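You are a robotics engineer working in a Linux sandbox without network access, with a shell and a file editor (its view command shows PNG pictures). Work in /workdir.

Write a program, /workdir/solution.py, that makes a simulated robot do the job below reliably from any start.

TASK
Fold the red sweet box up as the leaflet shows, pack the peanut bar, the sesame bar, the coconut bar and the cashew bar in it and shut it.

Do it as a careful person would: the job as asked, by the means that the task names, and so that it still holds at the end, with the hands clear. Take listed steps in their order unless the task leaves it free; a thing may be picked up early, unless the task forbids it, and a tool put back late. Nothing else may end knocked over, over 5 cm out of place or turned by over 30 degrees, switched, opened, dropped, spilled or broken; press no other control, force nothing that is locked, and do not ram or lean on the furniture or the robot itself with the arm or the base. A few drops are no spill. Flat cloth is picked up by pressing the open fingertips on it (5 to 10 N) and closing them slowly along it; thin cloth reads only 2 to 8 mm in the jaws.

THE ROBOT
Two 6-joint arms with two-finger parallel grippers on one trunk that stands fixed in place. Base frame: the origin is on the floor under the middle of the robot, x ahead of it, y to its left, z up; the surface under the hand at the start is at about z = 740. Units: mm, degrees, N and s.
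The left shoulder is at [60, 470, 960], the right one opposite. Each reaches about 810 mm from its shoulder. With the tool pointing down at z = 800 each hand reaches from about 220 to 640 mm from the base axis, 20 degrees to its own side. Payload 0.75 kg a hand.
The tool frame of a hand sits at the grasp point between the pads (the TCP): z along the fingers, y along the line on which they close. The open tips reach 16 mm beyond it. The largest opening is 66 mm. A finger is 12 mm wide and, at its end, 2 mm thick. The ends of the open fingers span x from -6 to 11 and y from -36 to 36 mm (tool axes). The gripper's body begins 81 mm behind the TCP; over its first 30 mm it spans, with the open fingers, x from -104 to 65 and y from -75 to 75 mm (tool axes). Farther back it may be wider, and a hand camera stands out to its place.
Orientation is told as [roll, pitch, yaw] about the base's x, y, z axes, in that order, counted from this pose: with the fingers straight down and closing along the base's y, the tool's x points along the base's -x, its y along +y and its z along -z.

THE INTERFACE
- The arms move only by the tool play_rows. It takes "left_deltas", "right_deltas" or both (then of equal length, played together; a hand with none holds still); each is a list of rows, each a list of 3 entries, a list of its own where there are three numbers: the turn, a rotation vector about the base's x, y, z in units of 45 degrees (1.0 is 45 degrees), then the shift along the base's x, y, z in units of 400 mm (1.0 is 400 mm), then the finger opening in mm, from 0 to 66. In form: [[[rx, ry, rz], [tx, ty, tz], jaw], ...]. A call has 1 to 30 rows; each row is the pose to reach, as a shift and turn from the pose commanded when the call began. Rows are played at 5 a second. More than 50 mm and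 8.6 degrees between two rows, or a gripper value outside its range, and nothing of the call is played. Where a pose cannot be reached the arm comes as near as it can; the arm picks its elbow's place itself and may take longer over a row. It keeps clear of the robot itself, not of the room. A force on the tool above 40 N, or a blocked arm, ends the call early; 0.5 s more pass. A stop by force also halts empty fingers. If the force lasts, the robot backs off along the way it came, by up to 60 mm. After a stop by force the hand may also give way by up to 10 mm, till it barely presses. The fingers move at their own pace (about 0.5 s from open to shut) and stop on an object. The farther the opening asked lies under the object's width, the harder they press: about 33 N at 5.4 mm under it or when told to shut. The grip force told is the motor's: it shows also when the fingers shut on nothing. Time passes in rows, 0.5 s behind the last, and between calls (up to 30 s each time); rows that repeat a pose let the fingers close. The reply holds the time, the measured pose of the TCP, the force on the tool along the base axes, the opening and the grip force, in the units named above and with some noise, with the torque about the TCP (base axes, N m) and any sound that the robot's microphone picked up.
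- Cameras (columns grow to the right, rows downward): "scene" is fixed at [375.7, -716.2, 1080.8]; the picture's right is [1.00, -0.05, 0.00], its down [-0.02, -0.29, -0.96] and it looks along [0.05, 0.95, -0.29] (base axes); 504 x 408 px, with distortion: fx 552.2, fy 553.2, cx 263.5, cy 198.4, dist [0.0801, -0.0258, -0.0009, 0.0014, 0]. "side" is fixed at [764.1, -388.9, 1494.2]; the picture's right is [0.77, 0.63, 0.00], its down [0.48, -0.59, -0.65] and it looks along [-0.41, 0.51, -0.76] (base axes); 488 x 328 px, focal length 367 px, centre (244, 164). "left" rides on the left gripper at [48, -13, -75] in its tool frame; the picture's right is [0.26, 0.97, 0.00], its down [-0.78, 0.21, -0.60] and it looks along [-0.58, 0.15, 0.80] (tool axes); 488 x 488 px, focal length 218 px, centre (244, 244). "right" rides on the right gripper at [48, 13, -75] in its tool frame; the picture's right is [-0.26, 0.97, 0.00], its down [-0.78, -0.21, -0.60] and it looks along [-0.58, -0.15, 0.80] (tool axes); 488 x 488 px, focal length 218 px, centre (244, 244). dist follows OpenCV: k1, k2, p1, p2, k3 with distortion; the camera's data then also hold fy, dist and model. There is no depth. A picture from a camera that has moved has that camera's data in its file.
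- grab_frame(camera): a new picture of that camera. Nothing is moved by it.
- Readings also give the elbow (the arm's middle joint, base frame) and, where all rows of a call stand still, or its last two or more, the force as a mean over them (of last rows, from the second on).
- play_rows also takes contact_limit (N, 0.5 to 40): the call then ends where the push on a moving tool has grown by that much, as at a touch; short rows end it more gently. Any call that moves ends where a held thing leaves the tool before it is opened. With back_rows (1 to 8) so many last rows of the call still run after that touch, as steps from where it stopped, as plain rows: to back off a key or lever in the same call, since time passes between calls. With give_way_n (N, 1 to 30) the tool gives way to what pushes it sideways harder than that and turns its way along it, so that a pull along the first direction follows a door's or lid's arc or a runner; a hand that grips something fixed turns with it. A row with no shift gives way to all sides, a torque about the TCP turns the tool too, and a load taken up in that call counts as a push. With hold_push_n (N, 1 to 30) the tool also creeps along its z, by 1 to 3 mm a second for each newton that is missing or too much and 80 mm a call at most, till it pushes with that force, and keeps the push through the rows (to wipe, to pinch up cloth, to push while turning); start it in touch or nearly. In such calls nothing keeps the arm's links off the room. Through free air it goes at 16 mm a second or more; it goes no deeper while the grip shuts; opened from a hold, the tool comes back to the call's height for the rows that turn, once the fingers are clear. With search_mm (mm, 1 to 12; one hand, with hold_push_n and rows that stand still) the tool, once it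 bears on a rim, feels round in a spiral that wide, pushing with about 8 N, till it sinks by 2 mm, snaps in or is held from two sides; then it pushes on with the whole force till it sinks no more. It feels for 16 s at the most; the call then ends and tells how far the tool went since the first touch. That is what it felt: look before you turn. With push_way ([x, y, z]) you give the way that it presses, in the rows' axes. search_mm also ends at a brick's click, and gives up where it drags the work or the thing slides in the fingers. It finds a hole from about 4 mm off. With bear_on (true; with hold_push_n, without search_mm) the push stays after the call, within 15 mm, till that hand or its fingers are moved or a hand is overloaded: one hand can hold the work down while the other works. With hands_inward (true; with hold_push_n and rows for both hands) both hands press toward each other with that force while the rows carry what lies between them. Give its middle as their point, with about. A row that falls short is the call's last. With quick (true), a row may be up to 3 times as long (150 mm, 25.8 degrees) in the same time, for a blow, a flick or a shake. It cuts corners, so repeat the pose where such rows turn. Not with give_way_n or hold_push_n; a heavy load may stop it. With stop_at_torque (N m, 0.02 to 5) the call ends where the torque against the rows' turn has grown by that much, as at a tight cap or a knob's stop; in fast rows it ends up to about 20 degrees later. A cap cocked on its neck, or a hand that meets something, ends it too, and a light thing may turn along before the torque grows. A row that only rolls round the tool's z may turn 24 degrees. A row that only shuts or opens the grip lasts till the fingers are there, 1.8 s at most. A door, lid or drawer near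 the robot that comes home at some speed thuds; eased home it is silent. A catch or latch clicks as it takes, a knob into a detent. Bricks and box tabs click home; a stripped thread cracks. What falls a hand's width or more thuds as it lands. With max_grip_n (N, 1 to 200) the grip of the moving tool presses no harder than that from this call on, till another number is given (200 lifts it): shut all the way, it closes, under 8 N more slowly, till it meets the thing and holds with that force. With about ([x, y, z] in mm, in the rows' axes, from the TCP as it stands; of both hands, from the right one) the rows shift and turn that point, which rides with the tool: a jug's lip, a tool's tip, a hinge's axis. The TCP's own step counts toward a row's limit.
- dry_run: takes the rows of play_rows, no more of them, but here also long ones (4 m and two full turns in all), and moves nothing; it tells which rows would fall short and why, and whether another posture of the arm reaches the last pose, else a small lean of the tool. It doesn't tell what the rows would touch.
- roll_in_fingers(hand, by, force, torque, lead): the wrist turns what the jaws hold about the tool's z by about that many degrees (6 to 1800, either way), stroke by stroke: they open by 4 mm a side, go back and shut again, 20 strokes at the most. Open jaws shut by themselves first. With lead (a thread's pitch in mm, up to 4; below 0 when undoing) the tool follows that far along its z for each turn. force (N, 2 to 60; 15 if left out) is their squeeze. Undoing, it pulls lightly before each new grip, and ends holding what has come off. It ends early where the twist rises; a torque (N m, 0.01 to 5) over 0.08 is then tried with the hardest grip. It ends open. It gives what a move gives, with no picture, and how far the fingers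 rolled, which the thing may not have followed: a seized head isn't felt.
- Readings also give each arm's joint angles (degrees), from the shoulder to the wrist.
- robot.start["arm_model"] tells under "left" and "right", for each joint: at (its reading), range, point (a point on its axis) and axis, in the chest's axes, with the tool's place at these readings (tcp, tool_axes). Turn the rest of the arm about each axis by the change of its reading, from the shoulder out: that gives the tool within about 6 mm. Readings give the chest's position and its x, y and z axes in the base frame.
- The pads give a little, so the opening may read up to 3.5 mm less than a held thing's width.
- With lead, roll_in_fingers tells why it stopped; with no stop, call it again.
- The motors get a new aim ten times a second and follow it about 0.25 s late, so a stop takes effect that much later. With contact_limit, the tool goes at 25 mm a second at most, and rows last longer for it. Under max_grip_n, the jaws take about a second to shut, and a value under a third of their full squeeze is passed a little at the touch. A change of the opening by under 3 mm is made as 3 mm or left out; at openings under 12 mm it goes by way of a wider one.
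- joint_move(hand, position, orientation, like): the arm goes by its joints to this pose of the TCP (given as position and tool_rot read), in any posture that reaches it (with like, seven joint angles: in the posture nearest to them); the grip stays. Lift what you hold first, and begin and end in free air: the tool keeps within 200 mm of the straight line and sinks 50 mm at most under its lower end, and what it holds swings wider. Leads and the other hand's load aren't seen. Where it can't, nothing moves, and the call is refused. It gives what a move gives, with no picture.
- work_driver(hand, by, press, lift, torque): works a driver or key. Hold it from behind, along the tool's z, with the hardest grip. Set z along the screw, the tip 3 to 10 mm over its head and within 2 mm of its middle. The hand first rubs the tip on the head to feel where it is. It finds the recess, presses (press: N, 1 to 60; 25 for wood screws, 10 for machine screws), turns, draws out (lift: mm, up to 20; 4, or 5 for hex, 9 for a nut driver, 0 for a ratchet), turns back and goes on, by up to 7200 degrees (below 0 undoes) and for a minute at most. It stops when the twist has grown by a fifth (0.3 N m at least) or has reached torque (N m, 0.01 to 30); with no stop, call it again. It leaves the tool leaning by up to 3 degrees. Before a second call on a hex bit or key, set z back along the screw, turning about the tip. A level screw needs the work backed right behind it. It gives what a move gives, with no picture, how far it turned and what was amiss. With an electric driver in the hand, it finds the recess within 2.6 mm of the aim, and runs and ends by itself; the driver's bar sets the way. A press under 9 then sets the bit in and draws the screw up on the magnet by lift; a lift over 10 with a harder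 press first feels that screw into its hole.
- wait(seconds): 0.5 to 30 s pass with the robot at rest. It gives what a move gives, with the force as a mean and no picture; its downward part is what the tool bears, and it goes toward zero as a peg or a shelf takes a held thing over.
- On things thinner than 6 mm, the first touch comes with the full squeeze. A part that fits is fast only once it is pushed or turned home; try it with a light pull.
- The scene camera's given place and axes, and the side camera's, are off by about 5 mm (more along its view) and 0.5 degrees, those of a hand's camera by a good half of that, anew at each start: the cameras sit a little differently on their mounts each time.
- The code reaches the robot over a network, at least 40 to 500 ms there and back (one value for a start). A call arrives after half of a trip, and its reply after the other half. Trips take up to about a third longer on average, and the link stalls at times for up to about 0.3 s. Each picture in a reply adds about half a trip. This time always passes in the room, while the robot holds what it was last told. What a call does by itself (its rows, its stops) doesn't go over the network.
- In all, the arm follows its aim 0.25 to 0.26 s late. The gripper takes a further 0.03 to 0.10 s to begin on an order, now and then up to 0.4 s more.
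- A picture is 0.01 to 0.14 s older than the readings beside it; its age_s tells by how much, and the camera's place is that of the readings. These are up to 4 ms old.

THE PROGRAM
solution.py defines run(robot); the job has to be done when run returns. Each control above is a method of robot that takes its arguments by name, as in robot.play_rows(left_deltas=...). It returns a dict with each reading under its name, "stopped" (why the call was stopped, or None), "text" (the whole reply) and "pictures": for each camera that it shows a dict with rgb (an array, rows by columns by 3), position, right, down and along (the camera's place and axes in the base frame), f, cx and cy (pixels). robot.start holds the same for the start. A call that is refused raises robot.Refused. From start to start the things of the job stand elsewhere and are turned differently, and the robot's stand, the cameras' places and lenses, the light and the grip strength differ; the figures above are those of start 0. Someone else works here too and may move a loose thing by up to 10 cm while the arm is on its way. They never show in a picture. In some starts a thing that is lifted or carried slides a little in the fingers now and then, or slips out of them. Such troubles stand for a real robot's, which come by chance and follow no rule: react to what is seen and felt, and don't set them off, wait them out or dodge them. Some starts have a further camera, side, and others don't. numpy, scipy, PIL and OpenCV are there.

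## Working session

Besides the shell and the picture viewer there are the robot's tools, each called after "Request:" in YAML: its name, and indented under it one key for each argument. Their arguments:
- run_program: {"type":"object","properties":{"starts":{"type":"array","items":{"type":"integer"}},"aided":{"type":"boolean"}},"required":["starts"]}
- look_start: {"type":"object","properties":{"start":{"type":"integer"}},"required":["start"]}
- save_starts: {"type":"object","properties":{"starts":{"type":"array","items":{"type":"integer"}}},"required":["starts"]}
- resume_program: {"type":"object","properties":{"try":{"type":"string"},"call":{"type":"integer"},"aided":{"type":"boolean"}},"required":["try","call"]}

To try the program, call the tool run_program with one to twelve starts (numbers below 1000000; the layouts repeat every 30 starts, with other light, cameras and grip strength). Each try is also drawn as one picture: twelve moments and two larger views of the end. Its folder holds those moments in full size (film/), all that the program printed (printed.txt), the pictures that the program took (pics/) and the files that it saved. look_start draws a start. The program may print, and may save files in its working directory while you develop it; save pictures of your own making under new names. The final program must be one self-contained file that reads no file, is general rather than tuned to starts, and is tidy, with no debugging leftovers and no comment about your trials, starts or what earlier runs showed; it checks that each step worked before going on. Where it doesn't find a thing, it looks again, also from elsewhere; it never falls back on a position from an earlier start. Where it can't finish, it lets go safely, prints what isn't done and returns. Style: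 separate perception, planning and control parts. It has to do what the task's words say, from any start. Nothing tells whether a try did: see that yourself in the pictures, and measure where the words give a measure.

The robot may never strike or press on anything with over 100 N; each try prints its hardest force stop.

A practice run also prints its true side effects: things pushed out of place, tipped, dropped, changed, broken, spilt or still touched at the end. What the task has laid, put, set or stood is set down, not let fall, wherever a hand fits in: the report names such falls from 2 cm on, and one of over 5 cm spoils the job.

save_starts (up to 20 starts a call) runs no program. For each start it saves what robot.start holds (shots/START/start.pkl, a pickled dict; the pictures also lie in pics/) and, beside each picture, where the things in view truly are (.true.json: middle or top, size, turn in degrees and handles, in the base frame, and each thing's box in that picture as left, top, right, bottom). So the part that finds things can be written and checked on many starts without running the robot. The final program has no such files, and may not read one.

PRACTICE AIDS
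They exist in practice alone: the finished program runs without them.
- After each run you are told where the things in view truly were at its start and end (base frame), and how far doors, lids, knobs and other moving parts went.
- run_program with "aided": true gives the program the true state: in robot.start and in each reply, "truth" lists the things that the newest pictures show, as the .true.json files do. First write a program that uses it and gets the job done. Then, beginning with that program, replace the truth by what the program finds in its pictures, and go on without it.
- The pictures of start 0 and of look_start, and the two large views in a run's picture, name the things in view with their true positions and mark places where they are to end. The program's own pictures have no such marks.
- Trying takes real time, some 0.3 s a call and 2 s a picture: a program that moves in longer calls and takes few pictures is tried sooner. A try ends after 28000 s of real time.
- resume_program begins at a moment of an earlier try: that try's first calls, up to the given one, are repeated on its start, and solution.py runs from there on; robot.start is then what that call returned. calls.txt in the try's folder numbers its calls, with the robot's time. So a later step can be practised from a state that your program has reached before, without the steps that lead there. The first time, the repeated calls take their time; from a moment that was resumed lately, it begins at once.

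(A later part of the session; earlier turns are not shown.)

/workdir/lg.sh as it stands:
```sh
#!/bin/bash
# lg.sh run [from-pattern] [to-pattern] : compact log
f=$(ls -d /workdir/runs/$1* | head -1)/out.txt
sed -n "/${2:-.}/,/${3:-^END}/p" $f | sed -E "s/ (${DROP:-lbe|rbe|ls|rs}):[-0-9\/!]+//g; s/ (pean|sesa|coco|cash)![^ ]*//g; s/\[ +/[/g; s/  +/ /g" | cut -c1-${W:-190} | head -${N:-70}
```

```bash
cd /workdir; ./lg.sh 049 "lock_front" "shut_lid" | head -0; DROP="lbe|rbe|ls|rs|lfe|rfe" N=32 ./lg.sh 049 "dwell" "=== 11"; echo ...; DROP="lbe|rbe|ls|rs|lfe|rfe|front|top|inner" N=100 ./lg.sh 049 "=== 11" "shut_lid 1"
```

```text
 381 dwell l[-66 62 18] e[-3 -1 -3] p[0 0 -11] f[4 3 5] g8 r[-57 -45 48] e[1 1 0] p[0 0 -12] f[5 -2 20] g0 front:91 top:60 inner:120 box(364,31,-82)
 383 dwell l[-66 62 18] e[-4 -1 -3] p[0 0 -11] f[-1 0 6] g9 front:91 top:61 inner:118 box(364,31,-82)
 385 dwell l[-66 62 17] e[-4 -1 -3] p[0 0 -11] f[-1 0 3] g9 front:90 top:64 inner:116 box(364,31,-82)
 !call 387 stopped None ['heard: click, click']
 387 dwell l[-67 61 16] e[-4 -1 -5] p[0 0 -11] f[0 1 1] g9 front:90 top:80 inner:100 box(364,32,-82)
 393 dwell r[-56 -45 44] e[2 1 -4] p[0 0 -15] f[9 -4 20] g0 front:91 top:94 inner:87 box(364,32,-82)
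402 look m690 front:89/89 top:101/92 inner:92/87! box(368,31,-82)/(364,32,-82) pean? sesa?
=== 10 raise_back n=402 t=824 cpu=6
402 >> raise_back 0
 411 follow l[-61 1 23] e[0 1 1] p[0 0 -1] f[11 6 -2] g9 front:89 top:92 inner:89 box(364,31,-82) TILT6
 419 follow l[-62 1 23] e[-1 1 1] p[0 0 -1] f[7 4 -3] g9 r[239 -36 14] e[0 -1 -1] p[0 0 0] f[-2 8 -9] g66 front:89 top:92 inner:89 box(364,33,-82) TILT6
 427 follow r[204 -34 90] e[1 1 -2] p[0 0 0] f[0 0 2] g21 front:89 top:90 inner:89 back:18 lid:13 flap:2 box(364,33,-82)
 431 follow r[37 -33 171] e[1 2 5] p[0 0 6] f[18 -14 -7] g3 front:89 top:87 inner:92 back:87 lid:15 flap:-7 box(365,32,-82)
 435 dwell r[35 -32 171] e[0 2 5] p[0 0 6] f[8 -7 -3] g4 front:89 top:87 inner:92 back:87 lid:15 flap:-6 box(365,32,-82)
 436 follow r[154 -32 143] e[0 3 1] p[0 0 0] f[-5 12 -2] g2 front:89 top:87 inner:92 back:47 lid:12 box(365,32,-82)
444 look m386 front:89/89 top:86/87 inner:93/92 back:45/45 lid:11/10 flap:4/-0 box(372,33,-81)/(365,32,-81) sesa?
=== 11 fold_wing left n=444 t=888 cpu=9
 473 dwell r[127 87 112] e[1 1 1] p[0 0 0] f[-5 12 -6] g2 front:89 top:87 inner:92 back:45 lid:8 flap:-8 lw:117 box(338,-7,-83)
 474 follow r[126 105 113] e[1 0 1] p[0 0 0] f[7 -15 0] g2 front:89 top:87 inner:92 back:46 lid:6 flap:-1 lw:68 box(338,-7,-83)
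479 look m312 front:89/89 top:86/87 inner:93/92 back:38/45! lid:16 flap:4/-1 lw:71/68 box(342,-6,-83)/(338,-8,-83)
=== 12 double_wing left n=479 t=969 cpu=14
479 >> double_wing left 0
 483 drive r[125 91 101] e[2 1 -4] p[0 -3 0] f[-4 20 -6] g32 front:89 top:87 inner:92 back:46 lid:9 flap:-1 lw:112 box(338,-8,-83)
 485 drive r[129 80 100] e[2 0 -1] p[0 -4 0] f[-2 9 -4] g20 front:89 top:87 inner:92 back:42 lid:9 flap:2 lw:136 box(338,-8,-83)
 486 drive r[131 75 98] e[0 0 0] p[0 -4 0] f[-2 16 -4] g14 front:89 top:87 inner:92 back:41 lid:11 flap:1 lw:149 box(338,-8,-83)
 !slip 487
 489 drive r[136 71 93] e[1 -2 -2] p[0 -4 0] f[4 -6 5] g9 front:89 top:87 inner:92 back:40 lid:11 flap:1 lw:164 box(337,-7,-83)
 490 dwell r[136 71 92] e[0 -2 -2] p[0 -4 0] f[1 -1 4] g9 front:89 top:87 inner:92 back:40 lid:11 flap:1 lw:164 box(337,-6,-83)
 491 follow r[122 100 103] e[0 -1 -1] p[0 0 0] f[2 -6 1] g39 front:89 top:87 inner:92 back:43 lid:10 flap:2 lw:98 box(337,-6,-83)
496 look m288 front:90/89 top:86/87 inner:93/92 back:43/43 lid:10/10 flap:4/2 lw:105/98! box(340,-4,-83)/(337,-6,-83)
=== 13 fold_wing right n=496 t=1005 cpu=16
496 >> fold_wing right 0
...
=== 11 fold_wing left n=444 t=888 cpu=9
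445 >> carry [340. -10. -83.]
 455 follow r[33 -137 25] e[-1 1 -1] p[0 0 0] f[-13 9 -4] g2 back:44 lid:10 box(338,-6,-83)
462 look m405 back:45/44 lid:9/10 flap:4/-0 box(342,-7,-83)/(337,-6,-83)
462 >> fold_wing left 0
 472 follow r[127 88 112] e[0 2 0] p[0 0 0] f[-7 16 -4] g2 back:44 lid:10 flap:-8 lw:116 box(338,-7,-83)
 473 dwell r[127 87 112] e[1 1 1] p[0 0 0] f[-5 12 -6] g2 back:45 lid:8 flap:-8 lw:117 box(338,-7,-83)
 474 follow r[126 105 113] e[1 0 1] p[0 0 0] f[7 -15 0] g2 back:46 lid:6 flap:-1 lw:68 box(338,-7,-83)
479 look m312 back:38/45! lid:16 flap:4/-1 lw:71/68 box(342,-6,-83)/(338,-8,-83)
=== 12 double_wing left n=479 t=969 cpu=14
479 >> double_wing left 0
 483 drive r[125 91 101] e[2 1 -4] p[0 -3 0] f[-4 20 -6] g32 back:46 lid:9 flap:-1 lw:112 box(338,-8,-83)
 485 drive r[129 80 100] e[2 0 -1] p[0 -4 0] f[-2 9 -4] g20 back:42 lid:9 flap:2 lw:136 box(338,-8,-83)
 486 drive r[131 75 98] e[0 0 0] p[0 -4 0] f[-2 16 -4] g14 back:41 lid:11 flap:1 lw:149 box(338,-8,-83)
 !slip 487
 489 drive r[136 71 93] e[1 -2 -2] p[0 -4 0] f[4 -6 5] g9 back:40 lid:11 flap:1 lw:164 box(337,-7,-83)
 490 dwell r[136 71 92] e[0 -2 -2] p[0 -4 0] f[1 -1 4] g9 back:40 lid:11 flap:1 lw:164 box(337,-6,-83)
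 491 follow r[122 100 103] e[0 -1 -1] p[0 0 0] f[2 -6 1] g39 back:43 lid:10 flap:2 lw:98 box(337,-6,-83)
496 look m288 back:43/43 lid:10/10 flap:4/2 lw:105/98! box(340,-4,-83)/(337,-6,-83)
=== 13 fold_wing right n=496 t=1005 cpu=16
496 >> fold_wing right 0
 500 follow r[128 -87 110] e[-1 -1 0] p[0 0 0] f[9 -11 5] g2 back:43 lid:10 flap:-12 rw:117 box(336,-5,-83)
 501 dwell r[127 -87 110] e[-1 -1 0] p[0 0 0] f[7 -9 4] g2 back:43 lid:10 flap:-12 rw:117 box(337,-5,-84)
 502 follow r[126 -106 111] e[-2 -1 1] p[0 0 0] f[-8 10 -5] g2 back:44 lid:8 flap:-2 rw:68 box(337,-5,-84)
507 look m304 back:43/44 lid:9 flap:3/-1 lw:104 rw:71/68 box(342,-4,-83)/(336,-5,-84)
=== 14 double_wing right n=507 t=1040 cpu=18
507 >> double_wing right 0
 513 drive r[123 -91 106] e[0 -2 0] p[0 6 0] f[2 -9 1] g32 back:46 lid:10 rw:120 box(337,-5,-83)
 517 drive r[126 -75 105] e[-1 5 2] p[0 0 0] f[1 -2 4] g23 back:42 lid:10 flap:2 rw:137 box(337,-5,-83)
 !slip 518
 520 drive r[131 -77 98] e[0 -2 -1] p[0 -2 0] f[-3 8 -3] g15 back:41 lid:10 flap:2 rw:149 box(337,-5,-84)
 !slip 521
 526 drive r[133 -75 96] e[-2 -2 0] p[0 3 0] f[-1 -3 -8] g10 back:41 lid:10 flap:1 rw:162 box(336,-4,-84)
 527 dwell r[132 -72 98] e[-3 1 2] p[0 3 0] f[-1 0 -7] g10 back:42 lid:10 flap:1 rw:162 box(337,-4,-84)
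 528 follow r[122 -100 106] e[0 0 -1] p[0 0 0] f[-3 8 -4] g39 back:43 lid:11 flap:1 rw:94 box(337,-4,-84)
533 look m274 back:52/43! lid:-3/10! flap:3/1 lw:104/98! rw:96/93 box(341,-1,-84)/(337,-4,-84)
 override back
 override lid
=== 15 fold_flap n=533 t=1089 cpu=21
533 >> fold_flap 0
 545 follow r[165 -30 114] e[-1 0 1] p[0 0 0] f[13 -8 3] g2 lid:12 flap:104 lw:98 rw:93 box(335,-2,-84)
 546 dwell r[165 -30 114] e[-1 -1 1] p[0 0 0] f[8 -4 2] g2 lid:12 flap:104 lw:98 rw:93 box(335,-2,-84)
 547 follow r[167 -30 123] e[1 -1 -1] p[0 0 0] f[-11 11 -3] g2 lid:11 flap:61 rw:93 box(335,-2,-84)
556 look m510 back:36/38 lid:12/10 flap:65/60 lw:104/98 rw:97/93 box(339,-1,-83)/(334,-0,-84)
=== 16 pack n=556 t=1140 cpu=25
556 >> move_bar peanut bar
 571 follow r[0 63 10] e[-1 2 1] p[0 0 -2] f[3 -3 3] g34 back:38 lid:10 lw:98 box(334,-0,-84)
577 look m428 back:37/38 lid:12/10 flap:64/60 lw:104/98 rw:97/93 box(339,-1,-84)/(335,-0,-84)
577 >> move_bar sesame bar
 592 follow r[1 -61 11] e[0 1 1] p[0 0 -2] f[-1 1 9] g34 back:38 rw:93 box(335,-0,-84)
598 look m426 back:35/38 lid:14/10 flap:64/60 lw:104/98 rw:98/93 box(339,-0,-84)/(335,-0,-84)
598 >> move_bar coconut bar
 610 follow l[3 19 9] e[1 -1 -1] p[0 0 -2] f[-3 -2 5] g34 back:38 box(335,-0,-84)
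616 look m442 back:34/38 lid:15/10 flap:62/60 lw:104/98! rw:98/93 box(339,-2,-84)/(335,-0,-84)
616 >> move_bar cashew bar
 629 follow l[1 -21 9] e[0 0 0] p[0 0 -2] f[0 3 7] g34 back:38 box(335,-0,-84)
635 look m442 back:34/38 lid:16/10! flap:63/60 lw:104/98! rw:100/93! box(339,-1,-84)/(335,-0,-84)
=== 17 shut_lid n=635 t=1283 cpu=37
635 >> shut_lid 0
 644 follow r[26 -10 76] e[1 5 6] p[0 0 0] f[6 -6 7] g55 back:91 lid:46 flap:60 lw:98 box(335,-0,-84)
 645 dwell r[25 -10 75] e[0 5 6] p[0 0 0] f[5 -5 6] g55 back:91 lid:48 flap:60 lw:98 box(335,-0,-84)
650 look m273 back:94/91 lid:46/49 flap:57/60 lw:104/98! rw:99/93 box(339,-1,-84)/(335,-0,-84) pean? sesa? coco?
 668 drive l[-44 0 44] e[0 0 1] p[0 0 -2] f[-5 -3 14] g0 r[13 -14 48] e[-3 1 3] p[0 0 0] f[4 -4 2] g49 back:87 lid:93 flap:-33 box(335,7,-84)
 669 dwell l[-43 0 43] e[0 0 1] p[0 0 -2] f[-6 -2 13] g0 r[13 -14 48] e[-3 1 3] p[0 0 0] f[3 -3 3] g49 back:87 lid:94 flap:-36 box(335,6,-84)
678 look m276 back:107/52! lid:-14/56! flap:71/2! lw:104/96! rw:99/91! box(340,6,-84)/(335,7,-85) pean? coco?
 override back
 override lid
 override flap
689 look+ m732 back:53/52 lid:56/56 flap:2/2 lw:99/96 rw:98/91! box(340,6,-84)/(335,7,-85)
689 >> carry [340. -10. -83.]
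 698 follow r[18 -102 22] e[1 0 -3] p[0 0 0] f[-14 8 -5] g2 back:23 lid:79 flap:18 rw:91 box(336,-4,-81)
705 look m297 back:50/28! lid:57/54 flap:2/8 lw:99/96 rw:96/91 box(344,-18,-80)/(337,-4,-81)
 override back
705 >> shut_lid 1
```

```bash
cd /workdir && ls && wc -l src/* && cat build.sh lg.sh && ls runs | tail -20
```

```text
__pycache__
build.sh
dev
fk.sh
lg.sh
mont.py
o.sh
pics
runs
shots
solution.py
src
start0
tmp
    80 src/00_head.py
   250 src/10_models.py
   535 src/20_perception.py
   308 src/30_control.py
   281 src/40_planning.py
   179 src/50_skills.py
   368 src/60_folds.py
   218 src/70_job.py
  2219 total
#!/bin/bash
# build.sh "python settings" [checkpoints...] : debug build;  build.sh clean : the plain program
cd /workdir
if [ "$1" = clean ]; then cat src/[0-8]*.py > solution.py; else
{ cat src/[0-8]*.py dev/dbg.py; python3 - "${@:2}" <<'P'
import base64,sys,pickle,os
CK={}
for f in sys.argv[1:]:
    d,n=os.path.split(f); t=[float(l.split()[1]) for l in open(d+'/calls.txt') if l.split()[0]==n[:-3]][0]
    CK[t]=(f,base64.b64encode(open(f,'rb').read()))
print('CK=%r'%CK)
d=pickle.load(open('/workdir/shots/2/start.pkl','rb')); print('MODEL=%r'%base64.b64encode(pickle.dumps({k:v for k,v in d.items() if k not in('pictures','truth')})))
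P
echo "$1"; } > solution.py; fi; python3 -m py_compile solution.py
#!/bin/bash
# lg.sh run [from-pattern] [to-pattern] : compact log
f=$(ls -d /workdir/runs/$1* | head -1)/out.txt
sed -n "/${2:-.}/,/${3:-^END}/p" $f | sed -E "s/ (${DROP:-lbe|rbe|ls|rs}):[-0-9\/!]+//g; s/ (pean|sesa|coco|cash)![^ ]*//g; s/\[ +/[/g; s/  +/ /g" | cut -c1-${W:-190} | head -${N:-70}
041_start2
042_start2
043_start2
044_start2
045_start2
046_start2
047_start0
047_start1
047_start10
047_start17
047_start21
047_start23
047_start24
047_start27
047_start4
047_start6
047_start8
047_start9
048_start21
049_start21
```

```bash
cd /workdir && cp -r src dev/src_v4 && cat src/00_head* src/10_models*
```

```text
"""Fold the red sweet box as the leaflet shows, pack the four bars in it and shut it.

Parts: models (box, hand, arm), perception, control, planning, the job.
Units: mm, degrees, N.  Box axes: u towards the lid, v to the left, w up.
"""
import cv2
import numpy as np
from scipy.ndimage import map_coordinates
from scipy.optimize import minimize
from scipy.spatial import cKDTree
from scipy.spatial.transform import Rotation

HANDS = ("left", "right")
SIGN = {"left": 1, "right": -1}
OTHER = {"left": "right", "right": "left"}
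TABLE = 740.0
UP = np.array([0.0, 0.0, 1.0])
DOWNWARD = np.diag([-1.0, 1.0, -1.0])
FLIP = np.array([1.0, -1.0, 1.0])
DEG = np.pi / 180


class Trouble(Exception):
    """An action did not go as planned."""


def vec(*values):
    return np.array(values, float)


def unit(v):
    return np.asarray(v, float) / np.linalg.norm(v)


def turn(rotvec):
    """Rotation matrix of a rotation vector given in degrees."""
    return cv2.Rodrigues(np.asarray(rotvec, float) * DEG)[0]


def turn_of(R):
    """Rotation vector, in degrees, of a rotation matrix."""
    return Rotation.from_matrix(R).as_rotvec(degrees=True)


def attitude(roll, pitch, yaw):
    return turn((0, 0, yaw)) @ turn((0, pitch, 0)) @ turn((roll, 0, 0)) @ DOWNWARD


def leaning(tilt, toward, yaw=0.0):
    """Axes of a hand that points down at this yaw and then leans its wrist towards a compass angle."""
    return turn(tilt * vec(-sind(toward), cosd(toward), 0)) @ attitude(0, 0, yaw)


def squared_up(M):
    u, _, v = np.linalg.svd(np.asarray(M, float))
    return u @ v


def skew(v):
    return np.array([[0, -v[2], v[1]], [v[2], 0, -v[0]], [-v[1], v[0], 0]])


def wrap(angle, period=360.0):
    return (angle + period / 2) % period - period / 2


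def lattice(xs, ys, z):
    """Points over all pairs of these x and y, as an array of rows by columns by 3."""
    x, y = np.meshgrid(xs, ys)
    return np.stack([x, y, np.full(x.shape, float(z))], -1)


def cosd(a):
    return np.cos(a * DEG)


def sind(a):
    return np.sin(a * DEG)


# ======================================================================== models

CARD = 3.0


def blank_panels():
    """name -> (parent, point on the crease, crease axis, outline), all as the blank lies flat."""
    def strip(u0, u1, v0, v1=None):
        return [(u0, -v0), (u1, -(v1 or v0)), (u1, v1 or v0), (u0, v0)]

    panels = {
        "base": (None, (0, 0), (1, 0), strip(-62.6, 62.6, 101.5)),
        "front": ("base", (-62.6, 0), (0, 1), strip(-103.7, -62.6, 101.5)),
        "top": ("front", (-103.7, 0), (0, 1), strip(-110.4, -103.7, 98.8)),
        "inner": ("top", (-110.4, 0), (0, 1), strip(-148.5, -110.4, 96, 98.8)),
        "back": ("base", (62.6, 0), (0, -1), strip(62.6, 103.4, 101.5)),
        "lid": ("back", (103.4, 0), (0, -1), strip(103.4, 218.9, 97.1)),
        "flap": ("lid", (218.9, 0), (0, -1), strip(218.9, 251.2, 93, 81)),
    }
    for hand, s in SIGN.items():
        def mirrored(*points):
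            return [(u, s * v) for u, v in points][::s]

        panels[hand + " side"] = ("base", (0, s * 101.5), (s, 0), mirrored(
            (-59.2, 101.5), (59.2, 101.5), (59.2, 142.7), (-59.2, 142.7)))
        panels[hand + " front ear"] = (hand + " side", (-59.2, 0), (0, 1), mirrored(
            (-112.4, 104), (-59.2, 104), (-59.2, 141.2), (-92, 141.2), (-112.4, 131)))
        panels[hand + " back ear"] = (hand + " side", (59.2, 0), (0, -1), mirrored(
            (59.2, 104), (107.6, 104), (107.6, 131), (88, 141.2), (59.2, 141.2)))
        panels[hand + " wing"] = ("lid", (0, s * 97.1), (s, 0), mirrored(
            (109.5, 97.1), (211, 97.1), (199, 130.2), (147, 130.2), (132, 123.5), (119, 112.5)))
    return panels


PANELS = blank_panels()
INDEX = {name: i for i, name in enumerate(PANELS)}
OUTLINES = [np.array(panel[3], float) for panel in PANELS.values()]


def carried_by():
    """[i, j] tells whether folding crease j moves panel i."""
    table = np.zeros((len(PANELS), len(PANELS)), bool)
    for name, i in INDEX.items():
        while name != "base":
            table[i, INDEX[name]] = True
            name = PANELS[name][0]
    return table


def rim_samples(step=4.0):
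    """Rows of (panel, u, v, du, dv) along all outlines."""
    rows = []
    for i, outline in enumerate(OUTLINES):
        for a, b in zip(outline, np.roll(outline, -1, 0)):
            n = max(1, int(np.linalg.norm(b - a) / step))
            rows += [(i, *(a + (b - a) * (k + 0.5) / n), *unit(b - a)) for k in range(n)]
    return np.array(rows)


def half_spaces(outline):
    edge = np.roll(outline, -1, 0) - outline
    sides = np.c_[edge[:, 1], -edge[:, 0], np.zeros(len(edge))] / np.linalg.norm(edge, axis=1)[:, None]
    return np.vstack([sides, UP, -UP]), np.r_[(sides[:, :2] * outline).sum(1), CARD, 0]


CARRIED_BY = carried_by()
RIM = rim_samples()
RIM_PANEL = RIM[:, 0].astype(int)
SOLIDS = [half_spaces(outline) for outline in OUTLINES]
CUT = np.array([sum((normals[:-2] @ vec(u + dv, v - du, 0) < offsets[:-2]).all() for normals, offsets in SOLIDS) == 0
                for _, u, v, du, dv in RIM])


class Box:
    """The box in one state: x, y, z, two tilts and yaw of its base, then the crease angles."""

    def __init__(self, state):
        self.state = np.array(state, float)
        self.p = self.state[:3]
        self.yaw = self.state[5]
        self.R = turn((*self.state[3:5], 0)) @ turn((0, 0, self.yaw))
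        axes, origins, pivots, hinges = [], [], [], []
        for i, (parent, crease, axis, _) in enumerate(PANELS.values()):
            R, t = (axes[INDEX[parent]], origins[INDEX[parent]]) if parent else (self.R, self.p)
            crease, axis = vec(*crease, CARD / 2), vec(*axis, 0)
            fold = turn(axis * (self.state[5 + i] if parent else 0))
            pivots.append(R @ crease + t)
            hinges.append(R @ axis)
            axes.append(R @ fold)
            origins.append(t + R @ (crease - fold @ crease))
        self.axes, self.origins = np.array(axes), np.array(origins)
        self.pivots, self.hinges = np.array(pivots), np.array(hinges)

    def __getitem__(self, name):
        """A crease's angle; "curl" is that from the front wall to the inner wall, 180 when it is doubled."""
        return self["top"] + self["inner"] if name == "curl" else self.state[5 + INDEX[name]]

    def folded(self, angles):
        state = self.state.copy()
        for name, angle in angles.items():
            state[5 + INDEX[name]] = angle
        return Box(state)

    def moved(self, x, y, yaw):
        return Box(np.r_[x, y, self.state[2:5], yaw, self.state[6:]])

    def tipped(self, wall, angle):
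        """The box with its base tipped up about the crease of a wall that stays where it is."""
        pivot, spin = self.pivots[INDEX[wall]], -angle * self.hinges[INDEX[wall]]
        pose = np.r_[pivot + turn(spin) @ (self.p - pivot), self.state[3:5] + spin[:2]]
        return Box(np.r_[pose, self.state[5:]]).folded({wall: self[wall] + angle})

    def at(self, u, v, w=0.0, panel="base"):
        """Where a point given on the flat blank is now; w is 0 on the outer face."""
        return self.axes[INDEX[panel]] @ vec(u, v, w) + self.origins[INDEX[panel]]

    def local(self, points):
        return (points - self.p) @ self.R

    def rim(self, w=CARD / 2):
        """Points along the outlines of all panels."""
        flat = np.c_[RIM[:, 1:3], np.full(len(RIM), w)]
        return np.einsum("nij,nj->ni", self.axes[RIM_PANEL], flat) + self.origins[RIM_PANEL]

    def off(self, other):
        """How far any point of this box lies from the same point of the other."""
        return np.linalg.norm(self.rim() - other.rim(), axis=1).max()

    def distances(self, points):
        """For each panel, roughly how near the nearest of these points comes to it."""
        return vec(*[((points - t) @ R @ normals.T - offsets).max(1).min()
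                     for R, t, (normals, offsets) in zip(self.axes, self.origins, SOLIDS)])

    def first_hit(self, eye, rays):
        """For rays eye + t * ray: the panel met first (or -1) and its t."""
        nearest, panel = np.full(len(rays), np.inf), np.full(len(rays), -1)
        for i, (normals, offsets) in enumerate(SOLIDS):
            slope = rays @ self.axes[i] @ normals.T
            slope[np.abs(slope) < 1e-9] = 1e-9
            t = (offsets - normals @ ((eye - self.origins[i]) @ self.axes[i])) / slope
            enter, leave = np.where(slope < 0, t, -np.inf).max(1), np.where(slope > 0, t, np.inf).min(1)
            hit = (enter < leave) & (enter > 0) & (enter < nearest)
            nearest[hit], panel[hit] = enter[hit], i
        return panel, nearest


FLAT = Box(np.r_[0, 0, TABLE, np.zeros(2 + len(PANELS))])
BLANK_AREA = sum(cv2.contourArea(np.float32(outline)) for outline in OUTLINES)

TIP_X, TIP_Z = 2.8, 15.6
TIP = vec(TIP_X, 0, TIP_Z)


def shell(*sections, step=9.0):
    """Points on a solid given by its cross-sections (z, x from, x to, y from, y to)."""
    def spaced(a, b, length):
        return np.linspace(a, b, 2 + int(length / step))

    points = []
    for a, b in zip(sections, sections[1:]):
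        for z, x0, x1, y0, y1 in spaced(a, b, abs(b[0] - a[0])):
            points += [(x, y, z) for x in spaced(x0, x1, x1 - x0) for y in spaced(y0, y1, y1 - y0)
                       if x in (x0, x1) or y in (y0, y1) or z in (sections[0][0], sections[-1][0])]
    return np.array(points)


FINGER = shell((TIP_Z, -2.3, 7.9, 0, 2.4), (-25, -21, 19, 3.3, 19), (-48, -31, 28, 5, 25), (-81, -24, 20, 6, 27), step=5)
BLOCKS = [shell((z0, *section), (z1, *section), step=12) for z0, z1, *section in (
    (-77, -105, -33, 22, -75, 75), (-72, -97, 22, 65, -28, 28), (-98, -140, -105, -38, -25, 25),
    (-105, -225, -40, 28, -36, 36))]
GRIPPER = np.vstack(BLOCKS)
BALL = np.array([unit(p) for p in shell((-1, -1, 1, -1, 1), (1, -1, 1, -1, 1), step=0.6)])
STAND_FRONT, STAND_TOP, LEAFLET_FOOT = 178.0, 833.0, 598.0

HUES = {"peanut bar": (25, 13), "sesame bar": (271, 25), "coconut bar": (130, 22), "cashew bar": (219, 22)}
BAR, LABEL = vec(82, 34, 17), vec(60, 28)
BAR_SHELL = shell(*((z, -BAR[0] / 2, BAR[0] / 2, -BAR[1] / 2, BAR[1] / 2) for z in (0, BAR[2])), step=6)


class Bar:
    """A bar lying flat: the middle of its underside, and the direction of its length."""

    def __init__(self, x, y, z, yaw):
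        self.p, self.yaw, self.R = vec(x, y, z), yaw, turn((0, 0, yaw))

    def outline(self):
        return BAR_SHELL @ self.R.T + self.p

    def off(self, other):
        return np.linalg.norm(self.p - other.p) + BAR[0] / 2 * abs(sind(self.yaw - other.yaw))


def hand_parts(jaw):
    """Points over the two fingers and the blocks of a hand with this opening, in its tool frame."""
    finger = FINGER + vec(0, jaw / 2, 0)
    return [finger, finger * vec(1, -1, 1), *BLOCKS]


def camera_mount(hand):
    """Nominal place and axes (right, down, along as columns) of a hand's camera in its tool frame."""
    s = SIGN[hand]
    axes = [[s * 0.2555, 0.9668, 0], [-0.7755, s * 0.205, -0.597], [-0.5773, s * 0.1523, 0.8022]]
    return vec(48.2, -s * 13.1, -74.4), squared_up(np.transpose(axes))


class Chain:
    """Kinematics of one arm by its readings, from the robot's own description."""

    def __init__(self, model, chest, chest_axes):
        used = [0, 1, 3, 4, 5, 6]
        R = squared_up(np.transpose(chest_axes))
        self.at = np.array(model["at"])[used]
        self.limits = np.array(model["range"])[used].T
        self.points = np.array(model["point"])[used] @ R.T + chest
        self.axes = np.array([unit(R @ model["axis"][j]) for j in used])
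        self.tcp = R @ model["tcp"] + chest
        self.tool = R @ squared_up(np.transpose(model["tool_axes"]))

    def frames(self, q):
        R, t, points, axes = np.eye(3), np.zeros(3), [], []
        for angle, point, axis in zip(q - self.at, self.points, self.axes):
            points.append(R @ point + t)
            axes.append(R @ axis)
            step = turn(axis * angle)
            t = t + R @ (point - step @ point)
            R = R @ step
        return R @ self.tcp + t, R @ self.tool, np.array(points), np.array(axes)

    def pose(self, q):
        return self.frames(q)[:2]

    def jacobian(self, q, point=None):
        """mm and degrees of a point riding on the tool, for each degree of each joint."""
        p, _, points, axes = self.frames(q)
        return np.vstack([np.cross(axes, (p if point is None else point) - points).T * DEG, axes.T])

    def solve(self, p, R, q):
        """Joint angles near q for this pose, and by how much they miss it."""
        weight = vec(1, 1, 1, 3, 3, 3)
        for _ in range(40):
            p1, R1, points, axes = self.frames(q)
            miss = np.r_[p - p1, cv2.Rodrigues(R @ R1.T)[0].ravel() / DEG] * weight
            if np.abs(miss).max() < 0.02:
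                break
            J = np.vstack([np.cross(axes, p1 - points).T * DEG, axes.T]) * weight[:, None]
            step = np.linalg.solve(J.T @ J + 0.003 * np.eye(6), J.T @ miss)
            q = np.clip(q + step * min(1, 18 / np.abs(step).max()), *self.limits)
        return q, np.linalg.norm(miss)
```

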